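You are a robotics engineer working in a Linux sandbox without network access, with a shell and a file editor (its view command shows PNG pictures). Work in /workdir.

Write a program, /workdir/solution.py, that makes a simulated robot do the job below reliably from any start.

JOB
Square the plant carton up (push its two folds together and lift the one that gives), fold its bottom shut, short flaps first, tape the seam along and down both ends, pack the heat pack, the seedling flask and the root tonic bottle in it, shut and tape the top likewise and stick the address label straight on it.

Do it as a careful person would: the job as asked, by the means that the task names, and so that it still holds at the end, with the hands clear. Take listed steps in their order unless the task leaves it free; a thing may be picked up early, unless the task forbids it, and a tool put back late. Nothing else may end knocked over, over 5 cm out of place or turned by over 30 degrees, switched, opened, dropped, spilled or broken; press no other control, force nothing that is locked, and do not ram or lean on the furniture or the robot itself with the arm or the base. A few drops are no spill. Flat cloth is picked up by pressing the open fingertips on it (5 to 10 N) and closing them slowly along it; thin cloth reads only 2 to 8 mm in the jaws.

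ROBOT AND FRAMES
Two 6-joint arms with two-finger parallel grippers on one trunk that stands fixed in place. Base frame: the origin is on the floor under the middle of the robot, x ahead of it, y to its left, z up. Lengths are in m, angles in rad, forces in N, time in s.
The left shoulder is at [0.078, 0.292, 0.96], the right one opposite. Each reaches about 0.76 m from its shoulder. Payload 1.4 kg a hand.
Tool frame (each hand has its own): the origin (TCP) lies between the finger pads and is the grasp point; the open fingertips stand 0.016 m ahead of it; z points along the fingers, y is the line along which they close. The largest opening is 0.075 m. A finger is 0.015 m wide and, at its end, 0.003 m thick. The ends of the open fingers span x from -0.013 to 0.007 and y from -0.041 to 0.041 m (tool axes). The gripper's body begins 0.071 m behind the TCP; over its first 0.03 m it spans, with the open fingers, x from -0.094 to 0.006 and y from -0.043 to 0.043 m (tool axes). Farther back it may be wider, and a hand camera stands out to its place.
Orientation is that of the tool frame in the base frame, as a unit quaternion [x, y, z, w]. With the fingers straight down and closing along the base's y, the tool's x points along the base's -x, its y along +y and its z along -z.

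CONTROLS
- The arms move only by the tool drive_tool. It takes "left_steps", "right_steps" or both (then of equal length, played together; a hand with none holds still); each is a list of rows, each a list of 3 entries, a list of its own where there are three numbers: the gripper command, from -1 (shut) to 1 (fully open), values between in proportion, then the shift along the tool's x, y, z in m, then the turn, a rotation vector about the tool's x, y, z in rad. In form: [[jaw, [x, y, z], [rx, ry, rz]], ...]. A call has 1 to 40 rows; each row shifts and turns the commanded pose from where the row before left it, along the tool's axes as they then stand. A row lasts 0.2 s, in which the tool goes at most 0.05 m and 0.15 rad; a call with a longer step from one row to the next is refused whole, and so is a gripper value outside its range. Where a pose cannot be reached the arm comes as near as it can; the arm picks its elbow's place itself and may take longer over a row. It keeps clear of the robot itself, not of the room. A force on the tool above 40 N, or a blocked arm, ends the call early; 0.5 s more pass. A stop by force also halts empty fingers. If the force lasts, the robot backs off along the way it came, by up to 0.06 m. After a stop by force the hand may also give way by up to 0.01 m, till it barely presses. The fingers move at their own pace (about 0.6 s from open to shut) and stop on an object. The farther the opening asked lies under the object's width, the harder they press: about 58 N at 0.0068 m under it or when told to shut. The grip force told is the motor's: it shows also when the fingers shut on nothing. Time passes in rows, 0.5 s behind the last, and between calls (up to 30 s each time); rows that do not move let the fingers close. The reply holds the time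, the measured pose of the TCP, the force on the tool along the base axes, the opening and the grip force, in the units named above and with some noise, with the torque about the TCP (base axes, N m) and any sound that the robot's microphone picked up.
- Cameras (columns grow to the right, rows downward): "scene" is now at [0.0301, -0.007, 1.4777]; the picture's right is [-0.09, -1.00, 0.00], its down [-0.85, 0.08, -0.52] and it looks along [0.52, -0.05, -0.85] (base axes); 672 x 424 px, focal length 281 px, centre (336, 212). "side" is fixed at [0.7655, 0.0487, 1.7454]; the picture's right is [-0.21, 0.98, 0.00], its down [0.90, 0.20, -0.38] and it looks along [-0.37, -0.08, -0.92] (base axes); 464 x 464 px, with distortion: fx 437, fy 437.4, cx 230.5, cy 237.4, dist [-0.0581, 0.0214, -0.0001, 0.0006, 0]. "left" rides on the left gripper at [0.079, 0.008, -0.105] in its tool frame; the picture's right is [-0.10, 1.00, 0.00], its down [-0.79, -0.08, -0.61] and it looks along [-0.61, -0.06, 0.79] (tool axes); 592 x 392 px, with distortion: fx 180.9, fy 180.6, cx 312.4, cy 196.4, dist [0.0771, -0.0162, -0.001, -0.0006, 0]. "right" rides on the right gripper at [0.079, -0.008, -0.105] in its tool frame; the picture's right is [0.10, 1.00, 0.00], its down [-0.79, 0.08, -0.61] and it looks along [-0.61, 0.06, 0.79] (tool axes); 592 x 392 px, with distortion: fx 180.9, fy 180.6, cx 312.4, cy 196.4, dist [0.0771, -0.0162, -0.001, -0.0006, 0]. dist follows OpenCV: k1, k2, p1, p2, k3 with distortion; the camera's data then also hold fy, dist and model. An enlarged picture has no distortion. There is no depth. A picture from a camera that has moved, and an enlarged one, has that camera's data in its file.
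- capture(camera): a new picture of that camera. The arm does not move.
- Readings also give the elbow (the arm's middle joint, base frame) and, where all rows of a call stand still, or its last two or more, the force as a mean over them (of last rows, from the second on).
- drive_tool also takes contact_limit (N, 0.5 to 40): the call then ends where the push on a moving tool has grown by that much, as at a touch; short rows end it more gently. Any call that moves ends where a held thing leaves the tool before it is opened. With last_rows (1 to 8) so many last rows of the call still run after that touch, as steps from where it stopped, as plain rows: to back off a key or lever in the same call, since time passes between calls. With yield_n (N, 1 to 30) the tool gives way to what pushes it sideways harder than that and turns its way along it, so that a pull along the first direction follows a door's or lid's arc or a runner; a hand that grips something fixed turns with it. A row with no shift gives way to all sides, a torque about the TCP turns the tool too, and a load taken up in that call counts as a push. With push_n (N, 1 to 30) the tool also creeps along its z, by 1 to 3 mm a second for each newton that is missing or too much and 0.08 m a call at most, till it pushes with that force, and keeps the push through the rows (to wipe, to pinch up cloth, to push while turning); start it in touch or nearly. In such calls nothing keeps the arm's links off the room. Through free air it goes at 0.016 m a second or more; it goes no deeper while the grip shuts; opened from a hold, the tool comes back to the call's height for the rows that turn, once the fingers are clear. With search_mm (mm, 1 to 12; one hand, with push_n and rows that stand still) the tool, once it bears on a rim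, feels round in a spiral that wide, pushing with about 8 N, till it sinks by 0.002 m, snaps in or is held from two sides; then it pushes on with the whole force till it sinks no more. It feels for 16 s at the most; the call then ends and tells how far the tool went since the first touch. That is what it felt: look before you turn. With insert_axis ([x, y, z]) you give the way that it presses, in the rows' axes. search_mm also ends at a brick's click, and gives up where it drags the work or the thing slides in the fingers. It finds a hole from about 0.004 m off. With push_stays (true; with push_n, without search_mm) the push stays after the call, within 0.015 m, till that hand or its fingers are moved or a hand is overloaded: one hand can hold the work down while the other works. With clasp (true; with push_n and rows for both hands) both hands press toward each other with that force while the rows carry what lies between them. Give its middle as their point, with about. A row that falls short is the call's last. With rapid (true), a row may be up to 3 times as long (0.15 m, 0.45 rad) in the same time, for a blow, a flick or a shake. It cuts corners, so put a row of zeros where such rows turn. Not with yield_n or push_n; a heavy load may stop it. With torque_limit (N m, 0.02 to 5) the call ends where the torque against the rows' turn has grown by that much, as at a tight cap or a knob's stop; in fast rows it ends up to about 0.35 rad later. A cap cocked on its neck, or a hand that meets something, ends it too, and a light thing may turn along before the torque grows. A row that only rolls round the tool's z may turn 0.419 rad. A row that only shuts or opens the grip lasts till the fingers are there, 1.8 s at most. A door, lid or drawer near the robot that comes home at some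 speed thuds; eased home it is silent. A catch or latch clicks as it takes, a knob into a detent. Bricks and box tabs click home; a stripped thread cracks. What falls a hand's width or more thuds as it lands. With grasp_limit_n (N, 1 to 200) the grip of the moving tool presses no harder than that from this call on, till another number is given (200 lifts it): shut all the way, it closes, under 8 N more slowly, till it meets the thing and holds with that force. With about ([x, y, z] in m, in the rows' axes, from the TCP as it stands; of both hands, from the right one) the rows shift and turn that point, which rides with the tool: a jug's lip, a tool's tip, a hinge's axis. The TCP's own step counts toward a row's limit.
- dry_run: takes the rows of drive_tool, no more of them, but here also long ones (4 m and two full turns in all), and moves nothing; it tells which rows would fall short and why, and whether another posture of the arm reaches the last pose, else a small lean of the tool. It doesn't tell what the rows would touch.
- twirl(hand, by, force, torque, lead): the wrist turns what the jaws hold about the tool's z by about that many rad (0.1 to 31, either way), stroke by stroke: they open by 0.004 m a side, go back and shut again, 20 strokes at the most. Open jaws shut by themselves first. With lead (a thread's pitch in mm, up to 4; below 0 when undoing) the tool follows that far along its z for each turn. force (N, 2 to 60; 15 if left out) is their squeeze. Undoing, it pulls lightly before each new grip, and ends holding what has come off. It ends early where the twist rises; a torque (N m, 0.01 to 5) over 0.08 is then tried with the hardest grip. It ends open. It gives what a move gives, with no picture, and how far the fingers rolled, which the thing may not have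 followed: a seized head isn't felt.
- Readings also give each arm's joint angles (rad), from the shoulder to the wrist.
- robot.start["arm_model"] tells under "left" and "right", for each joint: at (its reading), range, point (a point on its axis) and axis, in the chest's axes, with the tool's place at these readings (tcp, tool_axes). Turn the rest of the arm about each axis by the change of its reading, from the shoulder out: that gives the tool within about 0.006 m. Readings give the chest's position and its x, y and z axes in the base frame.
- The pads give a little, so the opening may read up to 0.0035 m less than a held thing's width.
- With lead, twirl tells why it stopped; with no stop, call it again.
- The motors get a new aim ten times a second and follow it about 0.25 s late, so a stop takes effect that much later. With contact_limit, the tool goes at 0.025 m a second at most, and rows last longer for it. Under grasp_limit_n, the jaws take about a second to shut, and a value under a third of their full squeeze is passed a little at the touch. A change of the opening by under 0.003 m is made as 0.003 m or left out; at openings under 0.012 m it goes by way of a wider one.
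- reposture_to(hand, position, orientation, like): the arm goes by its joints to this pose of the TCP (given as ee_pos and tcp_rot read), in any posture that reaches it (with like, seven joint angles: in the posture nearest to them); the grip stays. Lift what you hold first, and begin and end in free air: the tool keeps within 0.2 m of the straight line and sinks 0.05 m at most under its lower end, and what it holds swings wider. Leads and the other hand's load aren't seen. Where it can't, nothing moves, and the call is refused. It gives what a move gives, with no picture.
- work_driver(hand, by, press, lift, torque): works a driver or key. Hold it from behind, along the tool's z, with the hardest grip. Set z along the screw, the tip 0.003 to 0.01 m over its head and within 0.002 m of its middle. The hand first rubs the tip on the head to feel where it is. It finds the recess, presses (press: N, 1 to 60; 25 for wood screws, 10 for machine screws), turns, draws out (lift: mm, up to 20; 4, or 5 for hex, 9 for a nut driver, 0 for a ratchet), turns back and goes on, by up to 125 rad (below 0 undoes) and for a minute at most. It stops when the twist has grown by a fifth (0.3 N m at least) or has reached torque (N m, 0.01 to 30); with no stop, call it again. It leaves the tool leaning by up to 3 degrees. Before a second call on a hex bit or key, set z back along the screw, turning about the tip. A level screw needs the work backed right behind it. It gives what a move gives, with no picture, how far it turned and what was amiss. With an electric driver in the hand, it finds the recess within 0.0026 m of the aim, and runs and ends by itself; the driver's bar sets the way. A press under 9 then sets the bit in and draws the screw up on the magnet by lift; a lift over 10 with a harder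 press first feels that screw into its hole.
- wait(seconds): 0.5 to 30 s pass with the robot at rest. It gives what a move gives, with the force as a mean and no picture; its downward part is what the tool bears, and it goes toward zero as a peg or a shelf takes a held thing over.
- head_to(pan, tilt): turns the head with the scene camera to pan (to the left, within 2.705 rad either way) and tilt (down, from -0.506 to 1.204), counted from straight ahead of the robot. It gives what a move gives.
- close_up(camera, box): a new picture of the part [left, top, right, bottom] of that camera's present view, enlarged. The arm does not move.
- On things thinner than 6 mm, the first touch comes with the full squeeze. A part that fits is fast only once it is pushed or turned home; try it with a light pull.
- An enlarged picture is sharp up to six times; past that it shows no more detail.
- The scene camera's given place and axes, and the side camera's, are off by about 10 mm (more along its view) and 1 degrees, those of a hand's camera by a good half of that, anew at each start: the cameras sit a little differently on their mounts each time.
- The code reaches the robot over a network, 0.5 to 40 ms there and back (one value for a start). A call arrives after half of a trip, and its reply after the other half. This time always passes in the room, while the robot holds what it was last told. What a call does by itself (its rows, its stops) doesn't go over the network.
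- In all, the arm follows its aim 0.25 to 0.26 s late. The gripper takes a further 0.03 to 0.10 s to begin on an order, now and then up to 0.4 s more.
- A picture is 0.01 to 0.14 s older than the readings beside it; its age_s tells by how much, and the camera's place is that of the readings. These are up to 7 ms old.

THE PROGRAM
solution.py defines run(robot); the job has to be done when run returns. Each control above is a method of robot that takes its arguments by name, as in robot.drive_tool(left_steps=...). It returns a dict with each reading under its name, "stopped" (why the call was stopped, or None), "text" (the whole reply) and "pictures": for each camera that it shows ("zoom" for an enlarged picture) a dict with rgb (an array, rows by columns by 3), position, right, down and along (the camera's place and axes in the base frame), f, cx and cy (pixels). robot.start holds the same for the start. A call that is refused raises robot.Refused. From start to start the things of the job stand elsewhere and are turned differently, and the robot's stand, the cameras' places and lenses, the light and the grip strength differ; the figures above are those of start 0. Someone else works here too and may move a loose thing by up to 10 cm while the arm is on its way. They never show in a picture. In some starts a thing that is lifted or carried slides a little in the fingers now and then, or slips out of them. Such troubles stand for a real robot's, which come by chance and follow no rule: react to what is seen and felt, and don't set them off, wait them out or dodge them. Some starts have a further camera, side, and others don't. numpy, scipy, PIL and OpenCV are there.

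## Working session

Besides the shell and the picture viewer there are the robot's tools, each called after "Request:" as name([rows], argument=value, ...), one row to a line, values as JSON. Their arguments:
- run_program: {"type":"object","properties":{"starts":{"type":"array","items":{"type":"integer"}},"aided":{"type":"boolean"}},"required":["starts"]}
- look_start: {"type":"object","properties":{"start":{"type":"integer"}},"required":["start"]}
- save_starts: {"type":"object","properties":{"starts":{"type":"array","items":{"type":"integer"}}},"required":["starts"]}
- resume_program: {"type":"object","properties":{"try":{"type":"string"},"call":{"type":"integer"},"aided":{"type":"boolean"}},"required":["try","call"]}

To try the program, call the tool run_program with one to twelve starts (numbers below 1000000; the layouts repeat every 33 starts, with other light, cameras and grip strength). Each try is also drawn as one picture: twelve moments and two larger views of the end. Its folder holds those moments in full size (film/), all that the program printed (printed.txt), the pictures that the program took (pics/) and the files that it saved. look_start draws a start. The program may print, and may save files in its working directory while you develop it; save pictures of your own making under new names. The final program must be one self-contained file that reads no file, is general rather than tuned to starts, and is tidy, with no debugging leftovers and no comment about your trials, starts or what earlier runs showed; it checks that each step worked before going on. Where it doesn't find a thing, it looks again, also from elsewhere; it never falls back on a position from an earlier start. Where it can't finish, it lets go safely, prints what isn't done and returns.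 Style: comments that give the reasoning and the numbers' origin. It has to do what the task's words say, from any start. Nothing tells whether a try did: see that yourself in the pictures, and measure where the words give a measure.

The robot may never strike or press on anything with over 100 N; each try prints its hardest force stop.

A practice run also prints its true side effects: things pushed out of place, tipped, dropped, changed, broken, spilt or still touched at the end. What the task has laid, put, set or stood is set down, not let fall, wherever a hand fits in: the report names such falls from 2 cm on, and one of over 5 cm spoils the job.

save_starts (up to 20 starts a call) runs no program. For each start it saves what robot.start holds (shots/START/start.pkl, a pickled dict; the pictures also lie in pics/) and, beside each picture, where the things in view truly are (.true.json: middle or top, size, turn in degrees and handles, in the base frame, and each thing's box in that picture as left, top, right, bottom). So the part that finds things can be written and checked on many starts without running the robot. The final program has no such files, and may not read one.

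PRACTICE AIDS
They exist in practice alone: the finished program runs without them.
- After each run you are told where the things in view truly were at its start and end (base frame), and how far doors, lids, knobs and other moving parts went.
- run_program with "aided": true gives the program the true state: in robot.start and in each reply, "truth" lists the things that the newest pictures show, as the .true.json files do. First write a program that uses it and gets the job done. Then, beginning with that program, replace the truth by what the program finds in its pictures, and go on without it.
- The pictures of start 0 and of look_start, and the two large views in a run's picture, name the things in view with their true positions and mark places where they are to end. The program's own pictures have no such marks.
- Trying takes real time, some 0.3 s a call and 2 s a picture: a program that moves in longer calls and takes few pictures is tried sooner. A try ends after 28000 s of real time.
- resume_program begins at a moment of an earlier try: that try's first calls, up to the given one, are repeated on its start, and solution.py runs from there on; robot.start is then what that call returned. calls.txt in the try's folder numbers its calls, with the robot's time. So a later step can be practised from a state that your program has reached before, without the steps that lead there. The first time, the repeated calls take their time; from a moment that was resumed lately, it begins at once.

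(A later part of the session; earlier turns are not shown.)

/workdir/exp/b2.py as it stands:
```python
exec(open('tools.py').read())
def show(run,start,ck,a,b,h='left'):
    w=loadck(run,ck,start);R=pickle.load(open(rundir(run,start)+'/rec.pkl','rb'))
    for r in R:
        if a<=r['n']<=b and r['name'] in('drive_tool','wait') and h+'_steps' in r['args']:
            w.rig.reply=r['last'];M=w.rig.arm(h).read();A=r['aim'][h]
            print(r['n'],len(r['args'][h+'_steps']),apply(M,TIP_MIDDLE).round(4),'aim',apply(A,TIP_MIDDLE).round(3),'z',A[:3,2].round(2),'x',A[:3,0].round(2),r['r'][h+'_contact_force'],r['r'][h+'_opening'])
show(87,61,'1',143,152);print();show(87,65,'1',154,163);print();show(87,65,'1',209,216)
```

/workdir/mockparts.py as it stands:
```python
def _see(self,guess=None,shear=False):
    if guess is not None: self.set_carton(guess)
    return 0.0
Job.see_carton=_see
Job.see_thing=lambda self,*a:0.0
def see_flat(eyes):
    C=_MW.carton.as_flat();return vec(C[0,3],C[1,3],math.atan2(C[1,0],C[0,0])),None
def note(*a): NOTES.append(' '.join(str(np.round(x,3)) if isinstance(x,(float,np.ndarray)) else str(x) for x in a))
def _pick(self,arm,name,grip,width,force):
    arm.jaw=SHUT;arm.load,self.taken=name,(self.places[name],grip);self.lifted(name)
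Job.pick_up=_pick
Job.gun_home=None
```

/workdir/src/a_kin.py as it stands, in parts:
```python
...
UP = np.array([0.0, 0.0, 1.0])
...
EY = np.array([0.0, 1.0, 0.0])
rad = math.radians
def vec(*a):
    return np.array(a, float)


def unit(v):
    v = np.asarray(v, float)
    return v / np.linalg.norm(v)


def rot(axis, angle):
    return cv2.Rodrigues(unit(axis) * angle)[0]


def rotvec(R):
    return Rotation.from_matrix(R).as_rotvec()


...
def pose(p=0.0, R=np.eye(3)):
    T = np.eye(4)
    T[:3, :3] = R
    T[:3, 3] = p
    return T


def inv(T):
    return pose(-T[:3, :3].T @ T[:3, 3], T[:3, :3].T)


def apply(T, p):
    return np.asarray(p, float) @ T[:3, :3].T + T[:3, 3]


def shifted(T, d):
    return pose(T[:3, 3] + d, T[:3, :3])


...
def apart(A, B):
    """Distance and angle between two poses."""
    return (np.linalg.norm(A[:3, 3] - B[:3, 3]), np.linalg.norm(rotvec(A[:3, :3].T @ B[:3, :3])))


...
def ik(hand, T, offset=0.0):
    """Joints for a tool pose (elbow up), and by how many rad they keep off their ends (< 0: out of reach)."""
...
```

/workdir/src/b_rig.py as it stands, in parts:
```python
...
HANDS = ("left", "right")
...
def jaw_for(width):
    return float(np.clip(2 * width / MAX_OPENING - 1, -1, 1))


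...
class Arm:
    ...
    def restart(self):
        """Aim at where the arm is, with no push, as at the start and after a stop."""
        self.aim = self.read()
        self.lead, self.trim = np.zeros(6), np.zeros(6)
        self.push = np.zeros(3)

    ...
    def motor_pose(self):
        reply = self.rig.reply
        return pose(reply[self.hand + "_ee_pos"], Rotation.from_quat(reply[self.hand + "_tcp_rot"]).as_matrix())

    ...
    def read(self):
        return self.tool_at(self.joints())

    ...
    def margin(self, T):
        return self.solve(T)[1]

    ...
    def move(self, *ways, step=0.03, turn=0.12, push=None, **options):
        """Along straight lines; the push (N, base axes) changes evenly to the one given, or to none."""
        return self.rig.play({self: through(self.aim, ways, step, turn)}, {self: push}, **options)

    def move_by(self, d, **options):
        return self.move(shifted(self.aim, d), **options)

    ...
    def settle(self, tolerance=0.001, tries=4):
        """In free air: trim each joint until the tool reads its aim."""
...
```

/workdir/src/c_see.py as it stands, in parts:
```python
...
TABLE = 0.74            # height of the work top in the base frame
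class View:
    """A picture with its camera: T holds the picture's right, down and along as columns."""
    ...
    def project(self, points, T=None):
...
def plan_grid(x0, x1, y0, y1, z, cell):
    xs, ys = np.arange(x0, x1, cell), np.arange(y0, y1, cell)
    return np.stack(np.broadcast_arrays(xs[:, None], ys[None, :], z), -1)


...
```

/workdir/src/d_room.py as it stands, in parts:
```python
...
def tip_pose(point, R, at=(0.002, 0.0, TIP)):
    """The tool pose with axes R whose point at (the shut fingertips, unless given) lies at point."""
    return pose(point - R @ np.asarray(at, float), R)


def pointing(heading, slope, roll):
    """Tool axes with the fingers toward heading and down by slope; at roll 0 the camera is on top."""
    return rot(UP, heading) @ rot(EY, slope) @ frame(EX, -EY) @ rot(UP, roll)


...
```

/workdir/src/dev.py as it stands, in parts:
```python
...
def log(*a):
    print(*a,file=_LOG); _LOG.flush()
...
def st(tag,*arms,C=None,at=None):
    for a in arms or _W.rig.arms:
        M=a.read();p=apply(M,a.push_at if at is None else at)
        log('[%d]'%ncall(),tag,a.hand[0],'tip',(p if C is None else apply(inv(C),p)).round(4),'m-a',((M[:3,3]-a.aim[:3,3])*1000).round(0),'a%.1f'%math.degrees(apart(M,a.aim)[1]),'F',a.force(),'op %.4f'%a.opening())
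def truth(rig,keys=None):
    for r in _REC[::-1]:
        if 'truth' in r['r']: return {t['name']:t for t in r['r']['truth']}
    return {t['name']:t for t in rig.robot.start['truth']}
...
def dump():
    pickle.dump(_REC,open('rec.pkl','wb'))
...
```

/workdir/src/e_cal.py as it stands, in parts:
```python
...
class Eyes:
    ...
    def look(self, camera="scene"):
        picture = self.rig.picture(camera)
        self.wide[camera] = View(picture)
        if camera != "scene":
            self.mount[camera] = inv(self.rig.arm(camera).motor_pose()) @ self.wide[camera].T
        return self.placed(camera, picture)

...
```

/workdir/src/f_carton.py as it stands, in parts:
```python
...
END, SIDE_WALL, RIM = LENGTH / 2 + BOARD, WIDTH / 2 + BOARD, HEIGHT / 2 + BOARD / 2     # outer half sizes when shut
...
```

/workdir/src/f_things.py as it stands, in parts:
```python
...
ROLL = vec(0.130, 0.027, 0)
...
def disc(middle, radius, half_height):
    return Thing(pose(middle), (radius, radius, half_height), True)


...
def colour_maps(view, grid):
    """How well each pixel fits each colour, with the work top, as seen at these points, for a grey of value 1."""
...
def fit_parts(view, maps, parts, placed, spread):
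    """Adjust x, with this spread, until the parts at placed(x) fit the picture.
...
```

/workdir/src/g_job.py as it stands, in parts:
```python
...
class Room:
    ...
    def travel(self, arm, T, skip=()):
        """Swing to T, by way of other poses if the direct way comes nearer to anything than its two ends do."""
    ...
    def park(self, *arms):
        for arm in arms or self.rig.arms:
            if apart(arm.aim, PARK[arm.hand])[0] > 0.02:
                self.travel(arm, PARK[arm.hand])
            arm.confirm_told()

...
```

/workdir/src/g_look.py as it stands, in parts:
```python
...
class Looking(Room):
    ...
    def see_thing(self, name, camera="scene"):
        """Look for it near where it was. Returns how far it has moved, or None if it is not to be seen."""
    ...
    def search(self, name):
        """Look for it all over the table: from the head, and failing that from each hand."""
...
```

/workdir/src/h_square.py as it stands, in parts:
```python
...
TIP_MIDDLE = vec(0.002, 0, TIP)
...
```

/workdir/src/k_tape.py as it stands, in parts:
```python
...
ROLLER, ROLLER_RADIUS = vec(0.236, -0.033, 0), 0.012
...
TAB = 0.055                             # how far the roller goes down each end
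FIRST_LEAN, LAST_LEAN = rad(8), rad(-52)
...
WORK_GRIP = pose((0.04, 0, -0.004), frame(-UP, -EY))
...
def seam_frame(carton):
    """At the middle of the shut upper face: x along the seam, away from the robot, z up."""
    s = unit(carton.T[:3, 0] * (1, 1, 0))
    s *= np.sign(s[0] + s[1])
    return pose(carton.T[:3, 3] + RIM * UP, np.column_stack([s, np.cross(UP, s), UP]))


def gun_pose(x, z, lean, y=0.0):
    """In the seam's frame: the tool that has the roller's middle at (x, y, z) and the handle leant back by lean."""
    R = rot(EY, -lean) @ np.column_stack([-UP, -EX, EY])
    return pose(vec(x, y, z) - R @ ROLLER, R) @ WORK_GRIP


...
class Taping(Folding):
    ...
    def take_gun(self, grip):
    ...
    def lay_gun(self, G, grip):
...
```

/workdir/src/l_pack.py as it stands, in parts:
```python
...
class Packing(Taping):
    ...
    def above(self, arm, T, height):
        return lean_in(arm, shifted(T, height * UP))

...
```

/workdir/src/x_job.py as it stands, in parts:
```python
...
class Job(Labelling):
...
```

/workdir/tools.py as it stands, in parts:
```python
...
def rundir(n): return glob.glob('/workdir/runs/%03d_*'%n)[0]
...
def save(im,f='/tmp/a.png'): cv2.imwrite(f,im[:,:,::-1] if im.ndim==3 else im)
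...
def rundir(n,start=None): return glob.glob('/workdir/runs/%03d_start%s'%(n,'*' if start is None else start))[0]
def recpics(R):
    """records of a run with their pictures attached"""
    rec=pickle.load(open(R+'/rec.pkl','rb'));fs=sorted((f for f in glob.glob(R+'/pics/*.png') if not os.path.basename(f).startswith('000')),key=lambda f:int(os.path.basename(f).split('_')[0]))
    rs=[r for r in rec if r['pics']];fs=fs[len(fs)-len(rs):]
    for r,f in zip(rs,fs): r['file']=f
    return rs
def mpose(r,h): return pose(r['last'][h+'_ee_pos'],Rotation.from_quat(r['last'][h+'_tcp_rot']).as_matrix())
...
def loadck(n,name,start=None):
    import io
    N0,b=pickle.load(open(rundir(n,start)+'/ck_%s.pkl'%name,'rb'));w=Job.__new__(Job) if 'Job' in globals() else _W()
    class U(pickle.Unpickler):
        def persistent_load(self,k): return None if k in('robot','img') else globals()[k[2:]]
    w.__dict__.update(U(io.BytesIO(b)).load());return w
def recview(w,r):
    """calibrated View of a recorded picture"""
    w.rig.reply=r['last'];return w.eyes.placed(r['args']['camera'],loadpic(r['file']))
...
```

```bash
cd /workdir && grep -n "drag\|heat" runs/087_start42/log.txt | cut -c1-110 | sed -n 4,14p; cat > exp/p1.py <<'EOF'
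def main(w):
    arm=w.rig.left
    for a in w.rig.arms: a.told=a.motor_pose();a.restart();a.told_is_sure=False
    for n in ('flask','bottle'): w.search(n)
    w.park();w.see_thing('heat pack')
    sg=1
    for slope,roll,op,F in ((45,180,0,3),(40,90,0,3),(45,120,0,3),(45,150,0,3),(52,180,0,3),(45,180,0.02,3),(45,180,0,7),(35,135,0,3),(30,90,0,3)):
        I=w.places['heat pack'];p=I[:3,3]+(-0.008,0,0.011)
        T=tip_pose(p,pointing(-0.07,rad(slope),rad(roll)))
        arm.jaw,arm.push_at=jaw_for(op),TIP_MIDDLE
        if arm.margin(T)<0.02: log('no reach',slope,roll);continue
        w.travel(arm,w.above(arm,T,0.04));arm.move(shifted(T,0.012*UP));arm.settle(0.002)
        arm.move(T,step=0.008);arm.move(T,push=-F*UP);st('down',arm)
        d=vec(0,0.025*sg,0);sg=-sg
        arm.move_by(d,step=0.005,push=-F*UP+0.5*F*unit(d));st('end',arm);arm.move(arm.aim);arm.move_by(0.03*UP)
        w.travel(arm,shifted(w.above(arm,T,0.12),(-0.08,0.1,0)))
        w.see_thing('heat pack');log('==',slope,roll,op,F,'moved',w.places['heat pack'][:2,3]-I[:2,3])
EOF
./mk exp/p1.py 87 1 61; grep -n "^139\|^ *139" runs/087_start61/calls.txt | cut -c1-100
```

```text
20:   I heat pack [0.669, 0.316, 0.751] y94 t0; flask [0.428, 0.324, 0.779] y-92 t0; bottle [0.517, 0.32, 0.78
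31:[121] see heat pack scene [0.659  0.3157] 98.06281443746072 share 0.80 moved 0.0001
40:[148] see heat pack scene [0.659  0.3157] 98.08793688646546 share 0.79 moved 0.0001
44:[151] fetch heat pack -1.0
45:[151] drag 0.17917795669968342 [-0.1414  0.1414  0.    ]
46:[154] see heat pack left [0.6643 0.314 ] 94.22518155365016 share 0.99 moved 0.0055
48:[164] see heat pack scene [0.523  0.4602] 92.00817000651338 share 0.82 moved 0.0048
53:[169] see heat pack scene [0.523  0.4602] 92.00367205461542 share 0.81 moved 0.0000
58:   I heat pack [0.532, 0.46, 0.751] y95 t0; flask [0.338, 0.489, 0.779] y-52 t0; bottle [0.42, 0.489, 0.781
79:   I heat pack [0.532, 0.46, 0.751] y95 t0; flask [0.338, 0.489, 0.779] y-52 t0; bottle [0.42, 0.489, 0.781
resume try runs/087_start61 call 94
139:139 158.5 s close_up
```

Request:
resume_program(try="runs/087_start61", call=139)

```text
start 61: the program ran to its end; ended at 249 s after 93 calls; force stops 0; side effects: none; picture: runs/089_start61/film.png
truly, at the start (base frame, m): heat pack middle [0.716, 0.251, 0.751], turned 86.0 degrees; plant carton inside top [0.488, 0.125, 0.818], turned -108.0 degrees; seedling flask middle [0.419, 0.301, 0.779], turned -144.0 degrees; root tonic bottle middle [0.516, 0.322, 0.781], turned -29.0 degrees; address label middle [0.459, -0.263, 0.815], turned -113.0 degrees; plant carton back bottom flap middle [0.4, -0.005, 0.751], turned to 0.0 degrees (shut 90.0, open 0.0); plant carton left bottom flap middle [0.46, 0.17, 0.748], turned to 0.0 degrees (shut 90.0, open 0.0); plant carton back wall middle [0.49, -0.033, 0.751], turned to 178.0 degrees (shut 90.0, open 0.0); plant carton front bottom flap middle [0.446, 0.138, 0.742], turned to 0.0 degrees (shut 90.0, open 0.0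); plant carton left wall middle [0.546, 0.143, 0.748], turned to 2.0 degrees (shut 90.0, open 0.0); label feeder middle [0.483, -0.273, 0.777], turned -113.0 degrees; plant carton back top flap middle [0.579, -0.062, 0.751], turned to 0.0 degrees (shut 90.0, open 0.0); green tape gun middle [0.558, 0.435, 0.769], turned 3.0 degrees; plant carton left top flap middle [0.632, 0.116, 0.748], turned to 0.0 degrees (shut 90.0, open 0.0); plant carton front top flap middle [0.625, 0.081, 0.742], turned to 0.0 degrees (shut 90.0, open 0.0)
truly, at the end (base frame, m): heat pack middle [0.725, 0.166, 0.751], turned 83.0 degrees; plant carton inside top [0.488, 0.125, 0.818], turned -108.0 degrees; seedling flask middle [0.463, 0.435, 0.779], turned -128.0 degrees; root tonic bottle middle [0.388, 0.441, 0.781], turned -11.0 degrees; address label middle [0.459, -0.263, 0.815], turned -113.0 degrees; plant carton left wall middle [0.546, 0.143, 0.748], turned to 2.0 degrees (shut 90.0, open 0.0); plant carton left top flap middle [0.632, 0.116, 0.748], turned to 0.0 degrees (shut 90.0, open 0.0); plant carton left bottom flap middle [0.46, 0.17, 0.748], turned to 0.0 degrees (shut 90.0, open 0.0); plant carton front top flap middle [0.625, 0.081, 0.742], turned to 0.0 degrees (shut 90.0, open 0.0); plant carton front bottom flap middle [0.446, 0.138, 0.742], turned to 0.0 degrees (shut 90.0, open 0.0); plant carton back wall middle [0.49, -0.033, 0.751], turned to 178.0 degrees (shut 90.0, open 0.0); plant carton back top flap middle [0.579, -0.062, 0.751], turned to 0.0 degrees (shut 90.0, open 0.0); carton leaflet middle [0.894, 0.024, 0.873], turned -88.0 degrees; plant carton back bottom flap middle [0.4, -0.005, 0.751], turned to 0.0 degrees (shut 90.0, open 0.0); parts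 block middle [0.458, -0.77, 0.748], turned -90.0 degrees; level float middle [0.458, -0.813, 0.789], turned -90.0 degrees
truly, parts that move: plant carton back bottom flap turns from 90 (shut) to 0 (open) degrees: 0 at the start, 0 to 0 on the way, 0 at the end; plant carton left bottom flap turns from 90 (shut) to 0 (open) degrees: 0 at the start, 0 to 0 on the way, 0 at the end; plant carton back wall turns from 90 (shut) to 0 (open) degrees: 178 at the start, 178 to 178 on the way, 178 at the end; plant carton front bottom flap turns from 90 (shut) to 0 (open) degrees: 0 at the start, 0 to 0 on the way, 0 at the end; plant carton left wall turns from 90 (shut) to 0 (open) degrees: 2 at the start, 2 to 2 on the way, 2 at the end; plant carton back top flap turns from 90 (shut) to 0 (open) degrees: 0 at the start, 0 to 0 on the way, 0 at the end; plant carton left top flap turns from 90 (shut) to 0 (open) degrees: 0 at the start, 0 to 0 on the way, 0 at the end; plant carton front top flap turns from 90 (shut) to 0 (open) degrees: 0 at the start, 0 to 0 on the way, 0 at the end
```

```bash
cd /workdir && grep "==\|no reach" runs/089_start61/log.txt | cut -c1-110; cat >> exp/b2.py <<'EOF'
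EOF
sed -i '$d' exp/b2.py; echo "show(87,42,'1',158,161)" >> exp/b2.py; python3 exp/b2.py
```

```text
== 45 180 0 3 moved [0.0019 0.0043]
== 40 90 0 3 moved [ 0.0001 -0.0117]
== 45 120 0 3 moved [0.0001 0.0001]
== 45 150 0 3 moved [ 0.0028 -0.0224]
no reach 52 180
== 45 180 0.02 3 moved [ 0.0005 -0.0001]
== 45 180 0 7 moved [ 0.0004 -0.0326]
== 35 135 0 3 moved [0.0006 0.0041]
== 30 90 0 3 moved [ 0.0012 -0.0264]
158 1 [0.6629 0.3378 0.7606] aim [0.662 0.339 0.762] z [ 0.57  0.   -0.82] x [-0.41  0.87 -0.29] [-3.1, -0.8, 4.6] 0.0
159 20 [0.5239 0.4823 0.7633] aim [0.521 0.48  0.762] z [ 0.57  0.   -0.82] x [-0.41  0.87 -0.29] [8.9, -0.3, -0.3] 0.0
160 1 [0.5251 0.4812 0.7639] aim [0.521 0.48  0.762] z [ 0.57  0.   -0.82] x [-0.41  0.87 -0.29] [1.5, -1.1, -1.1] 0.0
161 1 [0.5203 0.4794 0.791 ] aim [0.521 0.48  0.792] z [ 0.57  0.   -0.82] x [-0.41  0.87 -0.29] [0.2, -1.2, -4.7] 0.0
```

```bash
cd /workdir && grep "==\|down\|end" runs/089_start61/log.txt | cut -c1-125
```

```text
[111] down l tip [0.7152 0.2405 0.7619] m-a [-0. -1. -0.] a0.2 F [ 7.5 -0.9  4.1] op 0.0000
[112] end l tip [0.7193 0.2764 0.7623] m-a [ 4. 10.  0.] a1.5 F [10.  -0.5  1.6] op 0.0000
== 45 180 0 3 moved [0.0019 0.0043]
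[122] down l tip [0.7191 0.247  0.7595] m-a [ 2.  1. -2.] a0.5 F [-5.3  0.7  5.4] op 0.0000
[123] end l tip [0.7183 0.2159 0.7601] m-a [ 1. -5. -2.] a0.8 F [-4.1  1.8  3.4] op 0.0000
== 40 90 0 3 moved [ 0.0001 -0.0117]
[132] down l tip [0.7171 0.2356 0.7609] m-a [-0.  1. -1.] a0.6 F [-4.9 -0.1  5.3] op 0.0000
[133] end l tip [0.718  0.2646 0.7615] m-a [ 1.  5. -1.] a1.1 F [ 1.4 -0.8  1.8] op 0.0000
== 45 120 0 3 moved [0.0001 0.0001]
[144] down l tip [0.7183 0.2342 0.762 ] m-a [ 1.  0. -0.] a0.4 F [ 5.2 -1.5  4.7] op 0.0000
[145] end l tip [0.7195 0.2073 0.7621] m-a [ 2. -2.  0.] a0.3 F [-12.2   4.    5. ] op 0.0003
== 45 150 0 3 moved [ 0.0028 -0.0224]
[154] down l tip [0.7198 0.2109 0.7611] m-a [-0. -1. -1.] a0.4 F [-10.2   1.8   5.8] op 0.0200
[155] end l tip [0.7257 0.2475 0.7616] m-a [ 5. 10. -1.] a1.8 F [-3.1 -0.6  2.9] op 0.0200
== 45 180 0.02 3 moved [ 0.0005 -0.0001]
[164] down l tip [0.7184 0.2109 0.7601] m-a [-2. -1. -2.] a0.5 F [-1.2  1.5  9.6] op 0.0000
[165] end l tip [0.7179 0.1765 0.7603] m-a [ -3. -10.  -2.] a0.6 F [-15.3   6.1   9.1] op 0.0000
== 45 180 0 7 moved [ 0.0004 -0.0326]
[173] down l tip [0.7198 0.1791 0.7627] m-a [-1. -0.  1.] a0.6 F [-0.8  0.5  4. ] op 0.0000
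[174] end l tip [0.7236 0.2074 0.7628] m-a [2. 3. 1.] a1.0 F [ 5.  -1.5  0.7] op 0.0000
== 35 135 0 3 moved [0.0006 0.0041]
[182] down l tip [0.7207 0.1835 0.7604] m-a [-1.  0. -2.] a0.6 F [-8.4  1.4  5.3] op 0.0000
[183] end l tip [0.721  0.156  0.7604] m-a [-1. -2. -2.] a0.3 F [-6.6  3.5  6.3] op 0.0000
== 30 90 0 3 moved [ 0.0012 -0.0264]
```

```bash
cd /workdir && cat > exp/g9.py <<'EOF'
exec(open('tools.py').read())
w=loadck(87,'5',36);rs=recpics(rundir(88,36));r=[r for r in rs if r['args']['camera']=='left'][0]
v=recview(w,r);G=w.rig.left.read()@inv(WORK_GRIP)
maps=colour_maps(v,np.zeros((0,0,3))+0 if 0 else plan_grid(0.3,0.6,-0.2,0.2,TABLE,0.01))
im=v.rgb.copy();im=np.clip(im*1.6,0,255).astype(np.uint8);im=cv2.resize(im,None,fx=2,fy=2)
def ring(r,z): return np.array([ROLL+(r*math.cos(a),r*math.sin(a),z) for a in np.linspace(0,6.28,120)])
for piv,col in ((0,(255,255,0)),(rad(-5),(0,255,255))):
    P=G@pose(WORK_GRIP[:3,3],rot(EY,-piv))@pose(-WORK_GRIP[:3,3])
    for pts in (ring(0.037,0.025),ring(0.054,0.025),np.array([(x,s*0.0103,0.0165) for x in np.linspace(-0.06,0.066,20) for s in (-1,1)])):
        for u in v.project(apply(P,pts)):
            if np.abs(u).max()<2000: cv2.circle(im,(int(2*u[0]+0.5),int(2*u[1]+0.5)),1,col,-1)
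save(im[:640,100:1000])
EOF
python3 exp/g9.py; grep -n "def find_edges" -A32 src/c_see.py; grep -n "def robust_fit" -A14 src/*.py | cut -d- -f3-
```

```text
88:def find_edges(view, image, points, tangents, inward, reach, least, usable=None):
89-    """For each model point, the nearest strong step of the image across its edge, rising inward.
90-
91-    Returns which points found one, where (pixels), and the edge's normal in the picture.
92-    """
93-    uv = view.project(points)
94-    t = view.project(points + 1e-3 * tangents) - uv
95-    t /= np.maximum(np.linalg.norm(t, axis=1, keepdims=True), 1e-9)
96-    normal = np.column_stack([-t[:, 1], t[:, 0]])
97-    normal *= np.where(np.sum((view.project(points + 1e-3 * inward) - uv) * normal, 1) < 0, -1, 1)[:, None]
98-    s = np.arange(-reach - 1.5, reach + 1.51, 0.5)
99-    grid = (uv[:, None] + s[None, :, None] * normal[:, None]).astype(np.float32)
100-    profile = sum(cv2.remap(image, *np.moveaxis(grid + k * t[:, None].astype(np.float32), 2, 0), cv2.INTER_LINEAR)
101-                  for k in (-1, 0, 1)) / 3
102-    rise = profile[:, 4:] - profile[:, :-4]
103-    s = s[2:-2]
104-    best = np.argmax((rise * (1 - 0.5 * (s / (reach + 0.5)) ** 2))[:, 1:-1], 1) + 1
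105-    rows = np.arange(len(uv))
106-    a, b, c = rise[rows, best - 1], rise[rows, best], rise[rows, best + 1]
107-    peak = s[best] + 0.25 * np.clip((a - c) / np.minimum(a - 2 * b + c, -1e-6), -1, 1)
108-    found = uv + peak[:, None] * normal
109-    ok = (b > least) & np.all((grid[:, [0, -1]] > 1) & (grid[:, [0, -1]] < view.size - 2), (1, 2))
110-    if usable is not None:
111-        ok &= cv2.remap(usable, *np.moveaxis(grid, 2, 0), cv2.INTER_NEAREST).min(1) > 0
112-    return ok, found, normal
113-
114-
115-def robust_fit(residual, x, sigma, rounds=3, scale=0.7):
116-    """Gauss-Newton on residual(x) in pixels with Cauchy weights; sigma is each unknown's spread about 0."""
117-    x, sigma = np.array(x, float), np.asarray(sigma, float)
118-    for _ in range(rounds):
119-        r = residual(x)
120-        J = np.column_stack([(residual(x + e) - r) / 1e-5 for e in np.eye(len(x)) * 1e-5])
src/c_see.py:115:def robust_fit(residual, x, sigma, rounds=3, scale=0.7):
    """Gauss-Newton on residual(x) in pixels with Cauchy weights; sigma is each unknown's spread about 0."""
    x, sigma = np.array(x, float), np.asarray(sigma, float)
    for _ in range(rounds):
        r = residual(x)
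        J = np.column_stack([(residual(x + e) - r) / 1e-5 for e in np.eye(len(x)) * 1e-5])
        for _ in range(4):
            w = 1 / (1 + (r / scale) ** 2) / scale ** 2
            step = -np.linalg.solve(J.T @ (J * w[:, None]) + np.diag(sigma ** -2), J.T @ (w * r) + x / sigma ** 2)
            x, r = x + step, r + J @ step
    return x


def nudged(T, x):
    """T shifted by x[:3] and turned by x[3:6] in its own axes."""
```

View /tmp/a.png

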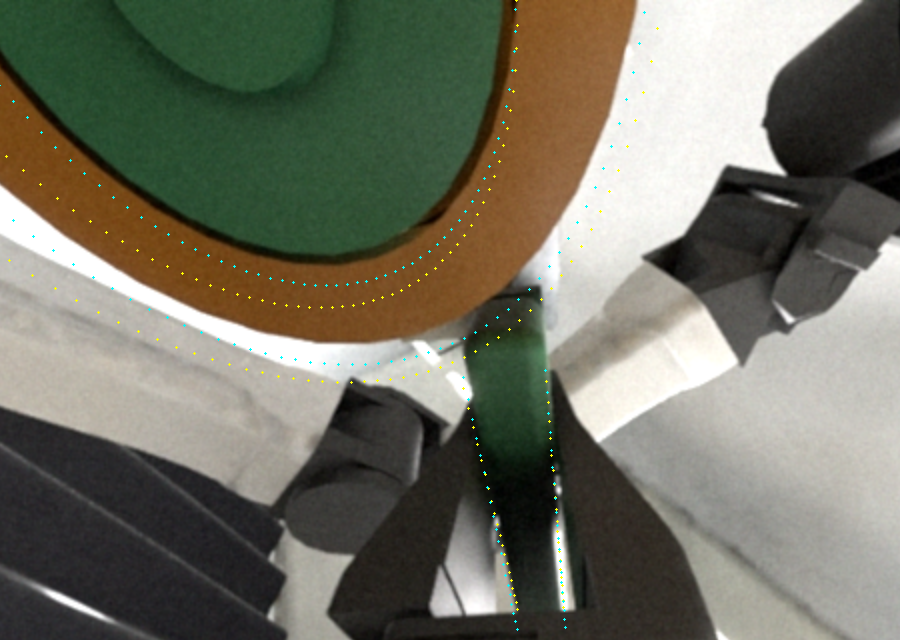

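```bash
cd /workdir && cat > exp/p1.py <<'EOF'
_pu=Job.pick_up
def shot(w,tag):
    v=w.eyes.look('left');t=truth(w.rig).get('green tape gun');G=w.rig.left.read()@inv(WORK_GRIP)
    pickle.dump((v.__dict__,G,t),open('g_%s.pkl'%tag,'wb'));log(tag,t and (t['handles'],t['centre'],t['tilt'],t['yaw']),G[:3,3],G[:3,0],G[:3,2])
def pu(w,*a):
    _pu(w,*a);shot(w,'a')
Job.pick_up=pu
def main(w):
    w.take_gun(WORK_GRIP);shot(w,'b')
    S=seam_frame(w.carton)
    w.travel(w.rig.left,S@gun_pose(-END-0.04,-TAB,FIRST_LEAN));w.rig.left.settle();shot(w,'c')
    w.travel(w.rig.left,S@gun_pose(0.0,0.1,LAST_LEAN));w.rig.left.settle();shot(w,'d')
    w.lay_gun(*w.taken);w.take_gun(WORK_GRIP);shot(w,'e')
EOF
./mk exp/p1.py 87 5 36
```

```text
resume try runs/087_start36 call 459
```

Request:
resume_program(try="runs/087_start36", call=459, aided=true)

```text
start 36: the program ran to its end; ended at 761 s after 44 calls; force stops 0; side effects: mo gun is still touched; picture: runs/090_start36/film.png
truly, at the start (base frame, m): plant carton middle [0.432, 0.06, 0.742], turned -57.0 degrees; heat pack middle [0.628, 0.202, 0.751], turned -160.0 degrees; plant carton inside top [0.39, 0.033, 0.818], turned -57.0 degrees; seedling flask middle [0.387, 0.236, 0.779], turned -88.0 degrees; root tonic bottle middle [0.644, 0.113, 0.781], turned -167.0 degrees; address label middle [0.4, -0.296, 0.815], turned -104.0 degrees; plant carton left bottom flap middle [0.337, 0.04, 0.748], turned to 0.0 degrees (shut 90.0, open 0.0); plant carton left wall middle [0.412, 0.089, 0.748], turned to 2.0 degrees (shut 90.0, open 0.0); plant carton front bottom flap middle [0.353, 0.009, 0.742], turned to 0.0 degrees (shut 90.0, open 0.0); plant carton back bottom flap middle [0.434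, -0.117, 0.751], turned to 0.0 degrees (shut 90.0, open 0.0); plant carton left top flap middle [0.488, 0.138, 0.748], turned to 0.0 degrees (shut 90.0, open 0.0); plant carton front top flap middle [0.51, 0.111, 0.742], turned to 0.0 degrees (shut 90.0, open 0.0); plant carton back wall middle [0.513, -0.066, 0.751], turned to 178.0 degrees (shut 90.0, open 0.0); label feeder middle [0.425, -0.303, 0.777], turned -104.0 degrees; green tape gun middle [0.494, 0.368, 0.769], turned 0.0 degrees; plant carton back top flap middle [0.592, -0.015, 0.751], turned to 0.0 degrees (shut 90.0, open 0.0)
truly, at the end (base frame, m): plant carton middle [0.414, 0.082, 0.871], turned -149.0 degrees; heat pack middle [0.579, 0.389, 0.751], turned -170.0 degrees; plant carton inside top [0.453, 0.016, 0.921], turned -149.0 degrees; seedling flask middle [0.34, 0.389, 0.779], turned -74.0 degrees; root tonic bottle middle [0.48, 0.387, 0.781], turned -136.0 degrees; address label middle [0.4, -0.296, 0.815], turned -104.0 degrees; green tape gun middle [0.26, 0.629, 0.885], turned -24.0 degrees; label feeder middle [0.425, -0.303, 0.777], turned -104.0 degrees; pot deck middle [0.518, -0.595, 0.754], turned -2.0 degrees; parts block middle [0.408, -0.82, 0.748], turned -90.0 degrees; level float middle [0.408, -0.863, 0.789], turned -90.0 degrees
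truly, parts that move: plant carton left bottom flap turns from 90 (shut) to 0 (open) degrees: 0 at the start, 0 to 156.4 on the way, 91.9 at the end; plant carton left wall turns from 90 (shut) to 0 (open) degrees: 2 at the start, 2 to 135 on the way, 88.1 at the end; plant carton front bottom flap turns from 90 (shut) to 0 (open) degrees: 0 at the start, -0.7 to 71.9 on the way, 40.7 at the end; plant carton back bottom flap turns from 90 (shut) to 0 (open) degrees: 0 at the start, -6 to 71.8 on the way, 40.5 at the end; plant carton left top flap turns from 90 (shut) to 0 (open) degrees: 0 at the start, 0 to 0 on the way, 0 at the end; plant carton front top flap turns from 90 (shut) to 0 (open) degrees: 0 at the start, -2.7 to 0.5 on the way, 0.5 at the end; plant carton back wall turns from 90 (shut) to 0 (open) degrees: 178 at the start, 45 to 178 on the way, 91.9 at the end; plant carton back top flap turns from 90 (shut) to 0 (open) degrees: 0 at the start, 0 to 3.2 on the way, 1 at the end
```

```bash
cd /workdir && ./mk exp/p1.py 87 5 37; cat runs/090_start36/log.txt | cut -c1-200
```

```text
resume try runs/087_start37 call 342
[462] see gun left [0.1646 0.6521] -24.518984941636894 share 0.73 moved 0.0073
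[467] pick gun 0.0218 0.022
a ([[0.159, 0.655, 0.769]], [0.251, 0.631, 0.769], 0, -25.0) [0.1648 0.6515 0.7676] [ 0.9073 -0.4204 -0.0005] [ 0.0002 -0.0007  1.    ]
b ([[0.158, 0.655, 0.884]], [0.25, 0.631, 0.883], 1, -25.0) [0.1654 0.6503 0.8838] [ 0.9082 -0.4186 -0.0054] [0.0069 0.0021 1.    ]
c ([[0.256, -0.093, 1.094]], [0.258, -0.099, 0.999], 94, 7.0) [ 0.2712 -0.0974  1.1016] [ 0.1246  0.0696 -0.9898] [-0.4923  0.8704 -0.0007]
d ([[0.59, 0.097, 1.198]], [0.521, 0.049, 1.154], 92, -145.0) [0.6058 0.0919 1.1997] [-0.6831 -0.3885 -0.6184] [-0.4938  0.8696 -0.0009]
[492] see gun left [0.173  0.6498] -23.865826545308355 share 0.76 moved 0.0087
[499] pick gun 0.0218 0.022
a ([[0.168, 0.653, 0.769]], [0.261, 0.63, 0.769], 0, -24.0) [0.1727 0.6495 0.7698] [ 0.9149 -0.4035 -0.0051] [0.0061 0.0013 1.    ]
e ([[0.168, 0.651, 0.886]], [0.26, 0.629, 0.885], 0, -24.0) [0.1737 0.6473 0.8867] [ 0.9157 -0.4018 -0.005 ] [0.0061 0.0015 1.    ]
```

Request:
resume_program(try="runs/087_start37", call=342, aided=true)

```text
start 37: the program ran to its end; ended at 513 s after 18 calls; force stops 0; side effects: mo gun is still touched; picture: runs/091_start37/film.png
truly, at the start (base frame, m): heat pack middle [0.694, 0.195, 0.751], turned 8.0 degrees; plant carton inside top [0.455, 0.058, 0.818], turned -83.0 degrees; seedling flask middle [0.46, 0.244, 0.779], turned -16.0 degrees; root tonic bottle middle [0.676, 0.113, 0.781], turned -168.0 degrees; address label middle [0.585, -0.337, 0.815], turned -118.0 degrees; plant carton left bottom flap middle [0.411, 0.088, 0.748], turned to 0.0 degrees (shut 90.0, open 0.0); plant carton front bottom flap middle [0.411, 0.053, 0.742], turned to 0.0 degrees (shut 90.0, open 0.0); plant carton back bottom flap middle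 [0.429, -0.096, 0.751], turned to 0.0 degrees (shut 90.0, open 0.0); plant carton left wall middle [0.5, 0.099, 0.748], turned to 2.0 degrees (shut 90.0, open 0.0); plant carton back wall middle [0.522, -0.085, 0.751], turned to 178.0 degrees (shut 90.0, open 0.0); plant carton left top flap middle [0.589, 0.11, 0.748], turned to 0.0 degrees (shut 90.0, open 0.0); plant carton front top flap middle [0.597, 0.075, 0.742], turned to 0.0 degrees (shut 90.0, open 0.0); plant carton back top flap middle [0.615, -0.074, 0.751], turned to 0.0 degrees (shut 90.0, open 0.0)
truly, at the end (base frame, m): plant carton middle [0.419, 0.081, 0.871], turned -150.0 degrees; heat pack middle [0.588, 0.313, 0.751], turned 4.0 degrees; plant carton inside top [0.458, 0.015, 0.921], turned -150.0 degrees; seedling flask middle [0.383, 0.394, 0.779], turned 0.0 degrees; root tonic bottle middle [0.468, 0.395, 0.781], turned -139.0 degrees; address label middle [0.585, -0.337, 0.815], turned -118.0 degrees; green tape gun middle [0.244, -0.088, 0.971], turned 64.0 degrees; plant carton right bottom flap middle [0.392, -0.025, 0.922], turned to 91.7 degrees (shut 90.0, open 0.0); plant carton right wall middle [0.359, -0.043, 0.871], turned to 87.4 degrees (shut 90.0, open 0.0); plant carton back bottom flap middle [0.479, -0.033, 0.956], turned to 40.1 degrees (shut 90.0, open 0.0); plant carton front bottom flap middle [0.431, 0.06, 0.956], turned to 40.2 degrees (shut 90.0, open 0.0); plant carton right top flap middle [0.358, -0.043, 0.782], turned to -0.0 degrees (shut 90.0, open 0.0); plant carton back wall middle [0.491, -0.054, 0.871], turned to 92.6 degrees (shut 90.0, open 0.0); plant carton left bottom flap middle [0.518, 0.052, 0.924], turned to 89.4 degrees (shut 90.0, open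 0.0); plant carton back top flap middle [0.491, -0.054, 0.778], turned to 0.4 degrees (shut 90.0, open 0.0); plant carton front top flap middle [0.419, 0.081, 0.778], turned to 1.2 degrees (shut 90.0, open 0.0)
truly, parts that move: plant carton left bottom flap turns from 90 (shut) to 0 (open) degrees: 0 at the start, 0 to 152.3 on the way, 89.4 at the end; plant carton front bottom flap turns from 90 (shut) to 0 (open) degrees: 0 at the start, -0.5 to 71.1 on the way, 40.2 at the end; plant carton back bottom flap turns from 90 (shut) to 0 (open) degrees: 0 at the start, -4.8 to 71.5 on the way, 40.1 at the end; plant carton left wall turns from 90 (shut) to 0 (open) degrees: 2 at the start, 2 to 135 on the way, 87.4 at the end; plant carton back wall turns from 90 (shut) to 0 (open) degrees: 178 at the start, 45 to 178 on the way, 92.6 at the end; plant carton left top flap turns from 90 (shut) to 0 (open) degrees: 0 at the start, 0 to 0 on the way, 0 at the end; plant carton front top flap turns from 90 (shut) to 0 (open) degrees: 0 at the start, -1.9 to 2.2 on the way, 1.2 at the end; plant carton back top flap turns from 90 (shut) to 0 (open) degrees: 0 at the start, 0 to 3 on the way, 0.4 at the end
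EXC <run_path>.Mishap: stopped in row 1 (left hand): the arm was blocked; the commanded pose is now the
```

```bash
cd /workdir && grep "^[a-e] " runs/091_start37/log.txt | cut -c1-200; cat > exp/g9.py <<'EOF'
exec(open('tools.py').read())
def fit_held(view,G,r1=0.037,r2=0.054,z1=0.025,z2=0.025):
    maps=colour_maps(view,plan_grid(0.3,0.6,-0.2,0.2,TABLE,0.01))
    parts=[("green",disc(ROLL+z1*UP,r1,0.0),True),("tape",disc(ROLL+z2*UP,r2,0.0),True)]
    P=WORK_GRIP[:3,3];best=None
    for x0 in [vec(a,0,b) for a in (0,0.008,0.016) for b in (0,0.08,0.16)]:
        T,sh=fit_parts(view,maps,parts,lambda x:G@pose(P+(x0[0]+x[0],0,x[1]),rot(EY,x0[2]+x[2]))@pose(-P),(0.01,0.003,0.1))
        if best is None or sh>best[1]: best=(T,sh)
    D=inv(G)@best[0];return apply(D,P)-P,math.degrees(rotvec(D[:3,:3])[1]),apply(D,ROLLER)-ROLLER,best[1]
for d in ('090_start36','091_start37'):
    for k in 'abcde':
        vd,G,t=pickle.load(open('runs/%s/g_%s.pkl'%(d,k),'rb'));v=View.__new__(View);v.__dict__=vd
        print(d,k,*[np.round(x,4) for x in fit_held(v,G)])
w=loadck(87,'5',36);rs=recpics(rundir(88,36));r=[r for r in rs if r['args']['camera']=='left'][0]
v=recview(w,r);print(*[np.round(x,4) for x in fit_held(v,w.rig.left.read()@inv(WORK_GRIP))])
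EOF
python3 exp/g9.py
```

```text
a ([[0.2, 0.662, 0.769]], [0.291, 0.635, 0.769], 0, -27.0) [0.1986 0.6621 0.7681] [ 0.8832 -0.469  -0.0029] [-0.0004 -0.0071  1.    ]
b ([[0.196, 0.657, 0.885]], [0.288, 0.63, 0.884], 1, -27.0) [0.1974 0.6569 0.8845] [ 0.8834 -0.4685 -0.0037] [0.01   0.0111 0.9999]
090_start36 a [ 0.004  -0.     -0.0012] -1.2759 [0.0038 0.     0.0031] 0.15
090_start36 b [0.0023 0.     0.0015] -0.1439 [0.0022 0.     0.0019] 0.2188
090_start36 c [ 0.0015 -0.      0.0002] 5.4333 [ 0.001   0.     -0.0184] 0.4
090_start36 d [ 0.0008 -0.      0.0011] 4.9578 [ 0.0005  0.     -0.0158] 0.3812
090_start36 e [ 0.0032 -0.      0.0003] -0.4606 [ 0.0031 -0.      0.0019] 0.225
091_start37 a [-0.0003 -0.      0.0054] 1.518 [-0.0003  0.      0.0002] 0.3688
091_start37 b [-0.0002  0.      0.0037] 0.8049 [-0.0001  0.      0.0009] 0.4938Traceback (most recent call last):
  File "/workdir/exp/g9.py", line 12, in <module>
    vd,G,t=pickle.load(open('runs/%s/g_%s.pkl'%(d,k),'rb'));v=View.__new__(View);v.__dict__=vd
                       ~~~~^^^^^^^^^^^^^^^^^^^^^^^^^^^^^^^
FileNotFoundError: [Errno 2] No such file or directory: 'runs/091_start37/g_c.pkl'
```

```bash
cd /workdir && grep -v "^[a-e] \|^    \|^  File" runs/091_start37/log.txt | cut -c1-200; cat > exp/b4.py <<'EOF'
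exec(open('tools.py').read())
for run,s in ((91,37),(90,36)):
    R=pickle.load(open(rundir(run,s)+'/rec.pkl','rb'))
    for r in R[12:20]:
        if r['name']=='drive_tool':
            T=r['told']['left'];qs=[]
            for st in r['args']['left_steps']: T=T@pose(st[1],Rotation.from_rotvec(st[2]).as_matrix());qs.append(ik('left',T))
            print(r['n'],len(qs),'cmd',qs[-1][0].round(2),'got',ik('left',mpose(r,'left'))[0].round(2),'minmargin %.2f'%min(q[1] for q in qs),r['r']['left_contact_force'],(r['r']['stopped'] or '')[:50],round(r['r']['time']))
EOF
python3 exp/b4.py; cd runs/091_start37; ls film; ../../mont 2 640 film/$(ls film | tail -1) film/$(ls film | tail -2 | head -1)
```

```text
[345] see gun left [0.1983 0.6613] -27.36746229244055 share 0.80 moved 0.0052
[351] pick gun 0.0218 0.022
  !! call 360 drive_tool stopped in row 1 (left hand): the arm was blocked; the commanded pose is now the measured one []
Traceback (most recent call last):
<run_path>.Mishap: stopped in row 1 (left hand): the arm was blocked; the commanded pose is now the measured one

356 40 cmd [-0.62 -0.37  1.66 -0.41 -0.66 -0.76] got [-0.62 -0.38  1.68 -0.34 -0.7  -0.73] minmargin 0.56 [-0.2, 1.3, -1.2]  507
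357 11 cmd [-1.18 -0.15  2.4  -0.84  0.15  0.12] got [-1.18 -0.15  2.42 -0.72  0.13  0.12] minmargin 0.65 [1.6, -2.0, 0.7]  510
358 1 cmd [-1.18 -0.15  2.38 -0.86  0.15  0.1 ] got [-1.18 -0.14  2.42 -0.76  0.15  0.11] minmargin 0.67 [0.2, 3.6, -0.8]  511
359 1 cmd [-1.17 -0.17  2.38 -0.83  0.13  0.1 ] got [-1.18 -0.14  2.42 -0.75  0.14  0.11] minmargin 0.67 [0.3, -2.2, -7.0]  511
360 1 cmd [-1.17 -0.17  2.38 -0.85  0.13  0.1 ] got [-1.18 -0.13  2.43 -0.66  0.14  0.11] minmargin 0.67 [-0.3, -0.4, -1.3] stopped in row 1 (left hand): the arm was blocked; 513
472 40 cmd [-0.56 -0.38  1.68 -0.36 -0.69 -0.7 ] got [-0.57 -0.37  1.7  -0.29 -0.72 -0.68] minmargin 0.53 [1.9, -0.6, 1.1]  723
473 11 cmd [-1.12 -0.13  2.39 -0.78  0.1   0.18] got [-1.12 -0.12  2.4  -0.66  0.09  0.17] minmargin 0.66 [2.4, -1.5, -0.5]  726
474 1 cmd [-1.13 -0.16  2.4  -0.81  0.1   0.18] got [-1.12 -0.12  2.41 -0.71  0.1   0.17] minmargin 0.65 [3.0, -5.2, -3.7]  726
475 1 cmd [-1.12 -0.16  2.38 -0.78  0.08  0.18] got [-1.12 -0.12  2.41 -0.7   0.09  0.17] minmargin 0.67 [0.1, 0.1, -9.9]  727
476 1 cmd [-1.12 -0.14  2.38 -0.78  0.08  0.18] got [-1.12 -0.12  2.41 -0.7   0.09  0.17] minmargin 0.68 [0.3, 3.0, -5.0]  728
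477 1 cmd [-1.12 -0.14  2.37 -0.78  0.08  0.18] got [-1.12 -0.12  2.41 -0.7   0.08  0.17] minmargin 0.68 [-1.3, 2.9, -5.0]  729
479 23 cmd [-0.14  0.47  1.27 -0.22 -0.89 -0.92] got [-0.14  0.48  1.31 -0.19 -0.88 -0.87] minmargin 0.62 [0.5, -1.6, -2.9]  734
00_0s.png
01_23s.png
02_47s.png
03_76s.png
04_99s.png
05_126s.png
06_159s.png
07_198s.png
08_250s.png
09_333s.png
10_416s.png
11_513s.png
```

View /tmp/a.png

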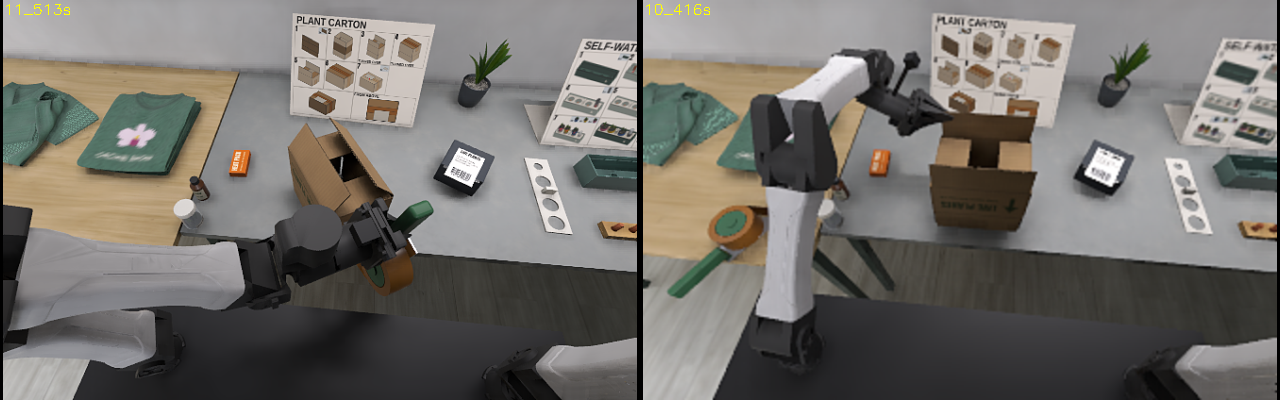

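```bash
cd /workdir && cat > exp/b1.py <<'EOF'
exec(open('tools.py').read())
out=[]
for d in sorted(glob.glob('runs/08[679]_*')+glob.glob('runs/09*')):
    R=pickle.load(open(d+'/rec.pkl','rb'))
    for r0,r in zip(R,R[1:]):
        if r['name']!='drive_tool': continue
        st=r['r']['stopped']
        for h in HANDS:
            steps=r['args'].get(h+'_steps')
            if not steps: continue
            m=re.match(r"stopped in row (\d+) \((left|right)",st or '')
            if st and not (m and m[2]==h and 'block' in st): continue
            T=r['told'][h]
            for s in steps: T=T@pose(s[1],Rotation.from_rotvec(s[2]).as_matrix())
            M=mpose(r,h);M0=mpose(r0,h)
            dd,a=apart(T,M0 if st else M);mv=apart(M,M0)[0]
            free=abs(r['r'][h+'_opening']-0.0218)<0.001
            if (st and free) or (free and dd>0.035 and mv<0.0025): out.append((bool(st),dd,'%s %d %s %s rows %d lag0 %.3f lag %.3f %.2f cmd %.3f moved %.4f dt %.2f'%(d[5:],r['n'],h[0],'STOP' if st else '',len(steps),apart(r['told'][h],M0)[0],dd,a,apart(T,r['told'][h])[0],mv,r['r']['time']-r0['last']['time']),(T[:3,3]-M0[:3,3]).round(3),r['r'][h+'_contact_force']))
print(len(out))
for o in sorted(out,key=lambda o:(not o[0],-o[1]))[:26]: print(*o[2:])
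EOF
python3 exp/b1.py
```

```text
22
091_start37 360 l STOP rows 1 lag0 0.051 lag 0.057 0.18 cmd 0.006 moved 0.0296 dt 1.30 [ 0.001 -0.     0.057] [-0.3, -0.4, -1.3]
087_start37 378 l  rows 1 lag0 0.069 lag 0.062 0.19 cmd 0.020 moved 0.0016 dt 0.80 [0.006 0.008 0.062] [0.0, -2.5, -6.4]
087_start36 586 l  rows 1 lag0 0.061 lag 0.060 0.07 cmd 0.011 moved 0.0014 dt 0.70 [-0.019 -0.016  0.054] [9.3, 1.0, -4.1]
087_start36 548 l  rows 1 lag0 0.068 lag 0.059 0.18 cmd 0.022 moved 0.0025 dt 0.80 [ 0.004 -0.     0.061] [-3.4, 1.4, -4.8]
087_start37 374 l  rows 1 lag0 0.050 lag 0.059 0.21 cmd 0.011 moved 0.0014 dt 0.70 [0.029 0.015 0.05 ] [-5.9, -0.5, -7.4]
087_start36 544 l  rows 1 lag0 0.053 lag 0.059 0.22 cmd 0.011 moved 0.0024 dt 0.70 [0.024 0.017 0.053] [-4.8, -2.8, -4.2]
087_start37 368 l  rows 1 lag0 0.059 lag 0.058 0.17 cmd 0.002 moved 0.0015 dt 0.70 [-0.002 -0.001  0.06 ] [-0.4, 0.7, -7.3]
087_start37 629 l  rows 1 lag0 0.049 lag 0.058 0.22 cmd 0.012 moved 0.0012 dt 0.70 [0.027 0.015 0.05 ] [-2.4, -5.6, -5.7]
087_start37 635 l  rows 1 lag0 0.055 lag 0.058 0.17 cmd 0.004 moved 0.0015 dt 0.70 [0.01  0.005 0.058] [-1.3, -0.8, -8.5]
087_start36 543 l  rows 1 lag0 0.051 lag 0.053 0.18 cmd 0.015 moved 0.0012 dt 0.80 [0.017 0.011 0.049] [-1.1, -6.0, -6.0]
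090_start36 475 l  rows 1 lag0 0.049 lag 0.052 0.15 cmd 0.004 moved 0.0018 dt 0.80 [-0.    -0.002  0.053] [0.1, 0.1, -9.9]
087_start37 369 l  rows 1 lag0 0.058 lag 0.050 0.16 cmd 0.008 moved 0.0016 dt 0.70 [0.    0.002 0.051] [3.4, -5.4, -3.8]
087_start36 600 l  rows 1 lag0 0.047 lag 0.050 0.14 cmd 0.004 moved 0.0011 dt 0.70 [0.015 0.029 0.039] [0.5, 0.5, -5.1]
087_start37 370 l  rows 1 lag0 0.050 lag 0.050 0.16 cmd 0.001 moved 0.0004 dt 0.70 [-0.001  0.002  0.05 ] [1.4, -3.1, -4.1]
087_start37 633 l  rows 1 lag0 0.062 lag 0.049 0.16 cmd 0.022 moved 0.0020 dt 0.70 [0.009 0.    0.048] [-1.5, 2.3, -6.4]
090_start36 477 l  rows 1 lag0 0.045 lag 0.046 0.14 cmd 0.004 moved 0.0009 dt 0.70 [ 0.004 -0.006  0.045] [-1.3, 2.9, -5.0]
090_start36 476 l  rows 1 lag0 0.052 lag 0.045 0.14 cmd 0.009 moved 0.0016 dt 0.70 [-0.001 -0.008  0.044] [0.3, 3.0, -5.0]
087_start37 624 l  rows 1 lag0 0.043 lag 0.045 0.15 cmd 0.004 moved 0.0025 dt 0.80 [ 0.004 -0.007  0.046] [-3.7, 5.8, -2.4]
087_start37 385 l  rows 1 lag0 0.003 lag 0.038 0.14 cmd 0.041 moved 0.0019 dt 0.70 [-0.001 -0.002 -0.039] [-2.9, 2.4, 4.6]
087_start36 497 l  rows 1 lag0 0.050 lag 0.038 0.11 cmd 0.014 moved 0.0009 dt 0.80 [0.023 0.006 0.029] [1.7, 3.8, -4.3]
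087_start37 664 l  rows 1 lag0 0.029 lag 0.037 0.17 cmd 0.020 moved 0.0019 dt 0.70 [-0.023 -0.026  0.016] [5.9, 3.0, -4.5]
087_start36 498 l  rows 1 lag0 0.038 lag 0.036 0.10 cmd 0.003 moved 0.0012 dt 0.70 [0.022 0.005 0.027] [-0.7, -1.2, -2.0]
```

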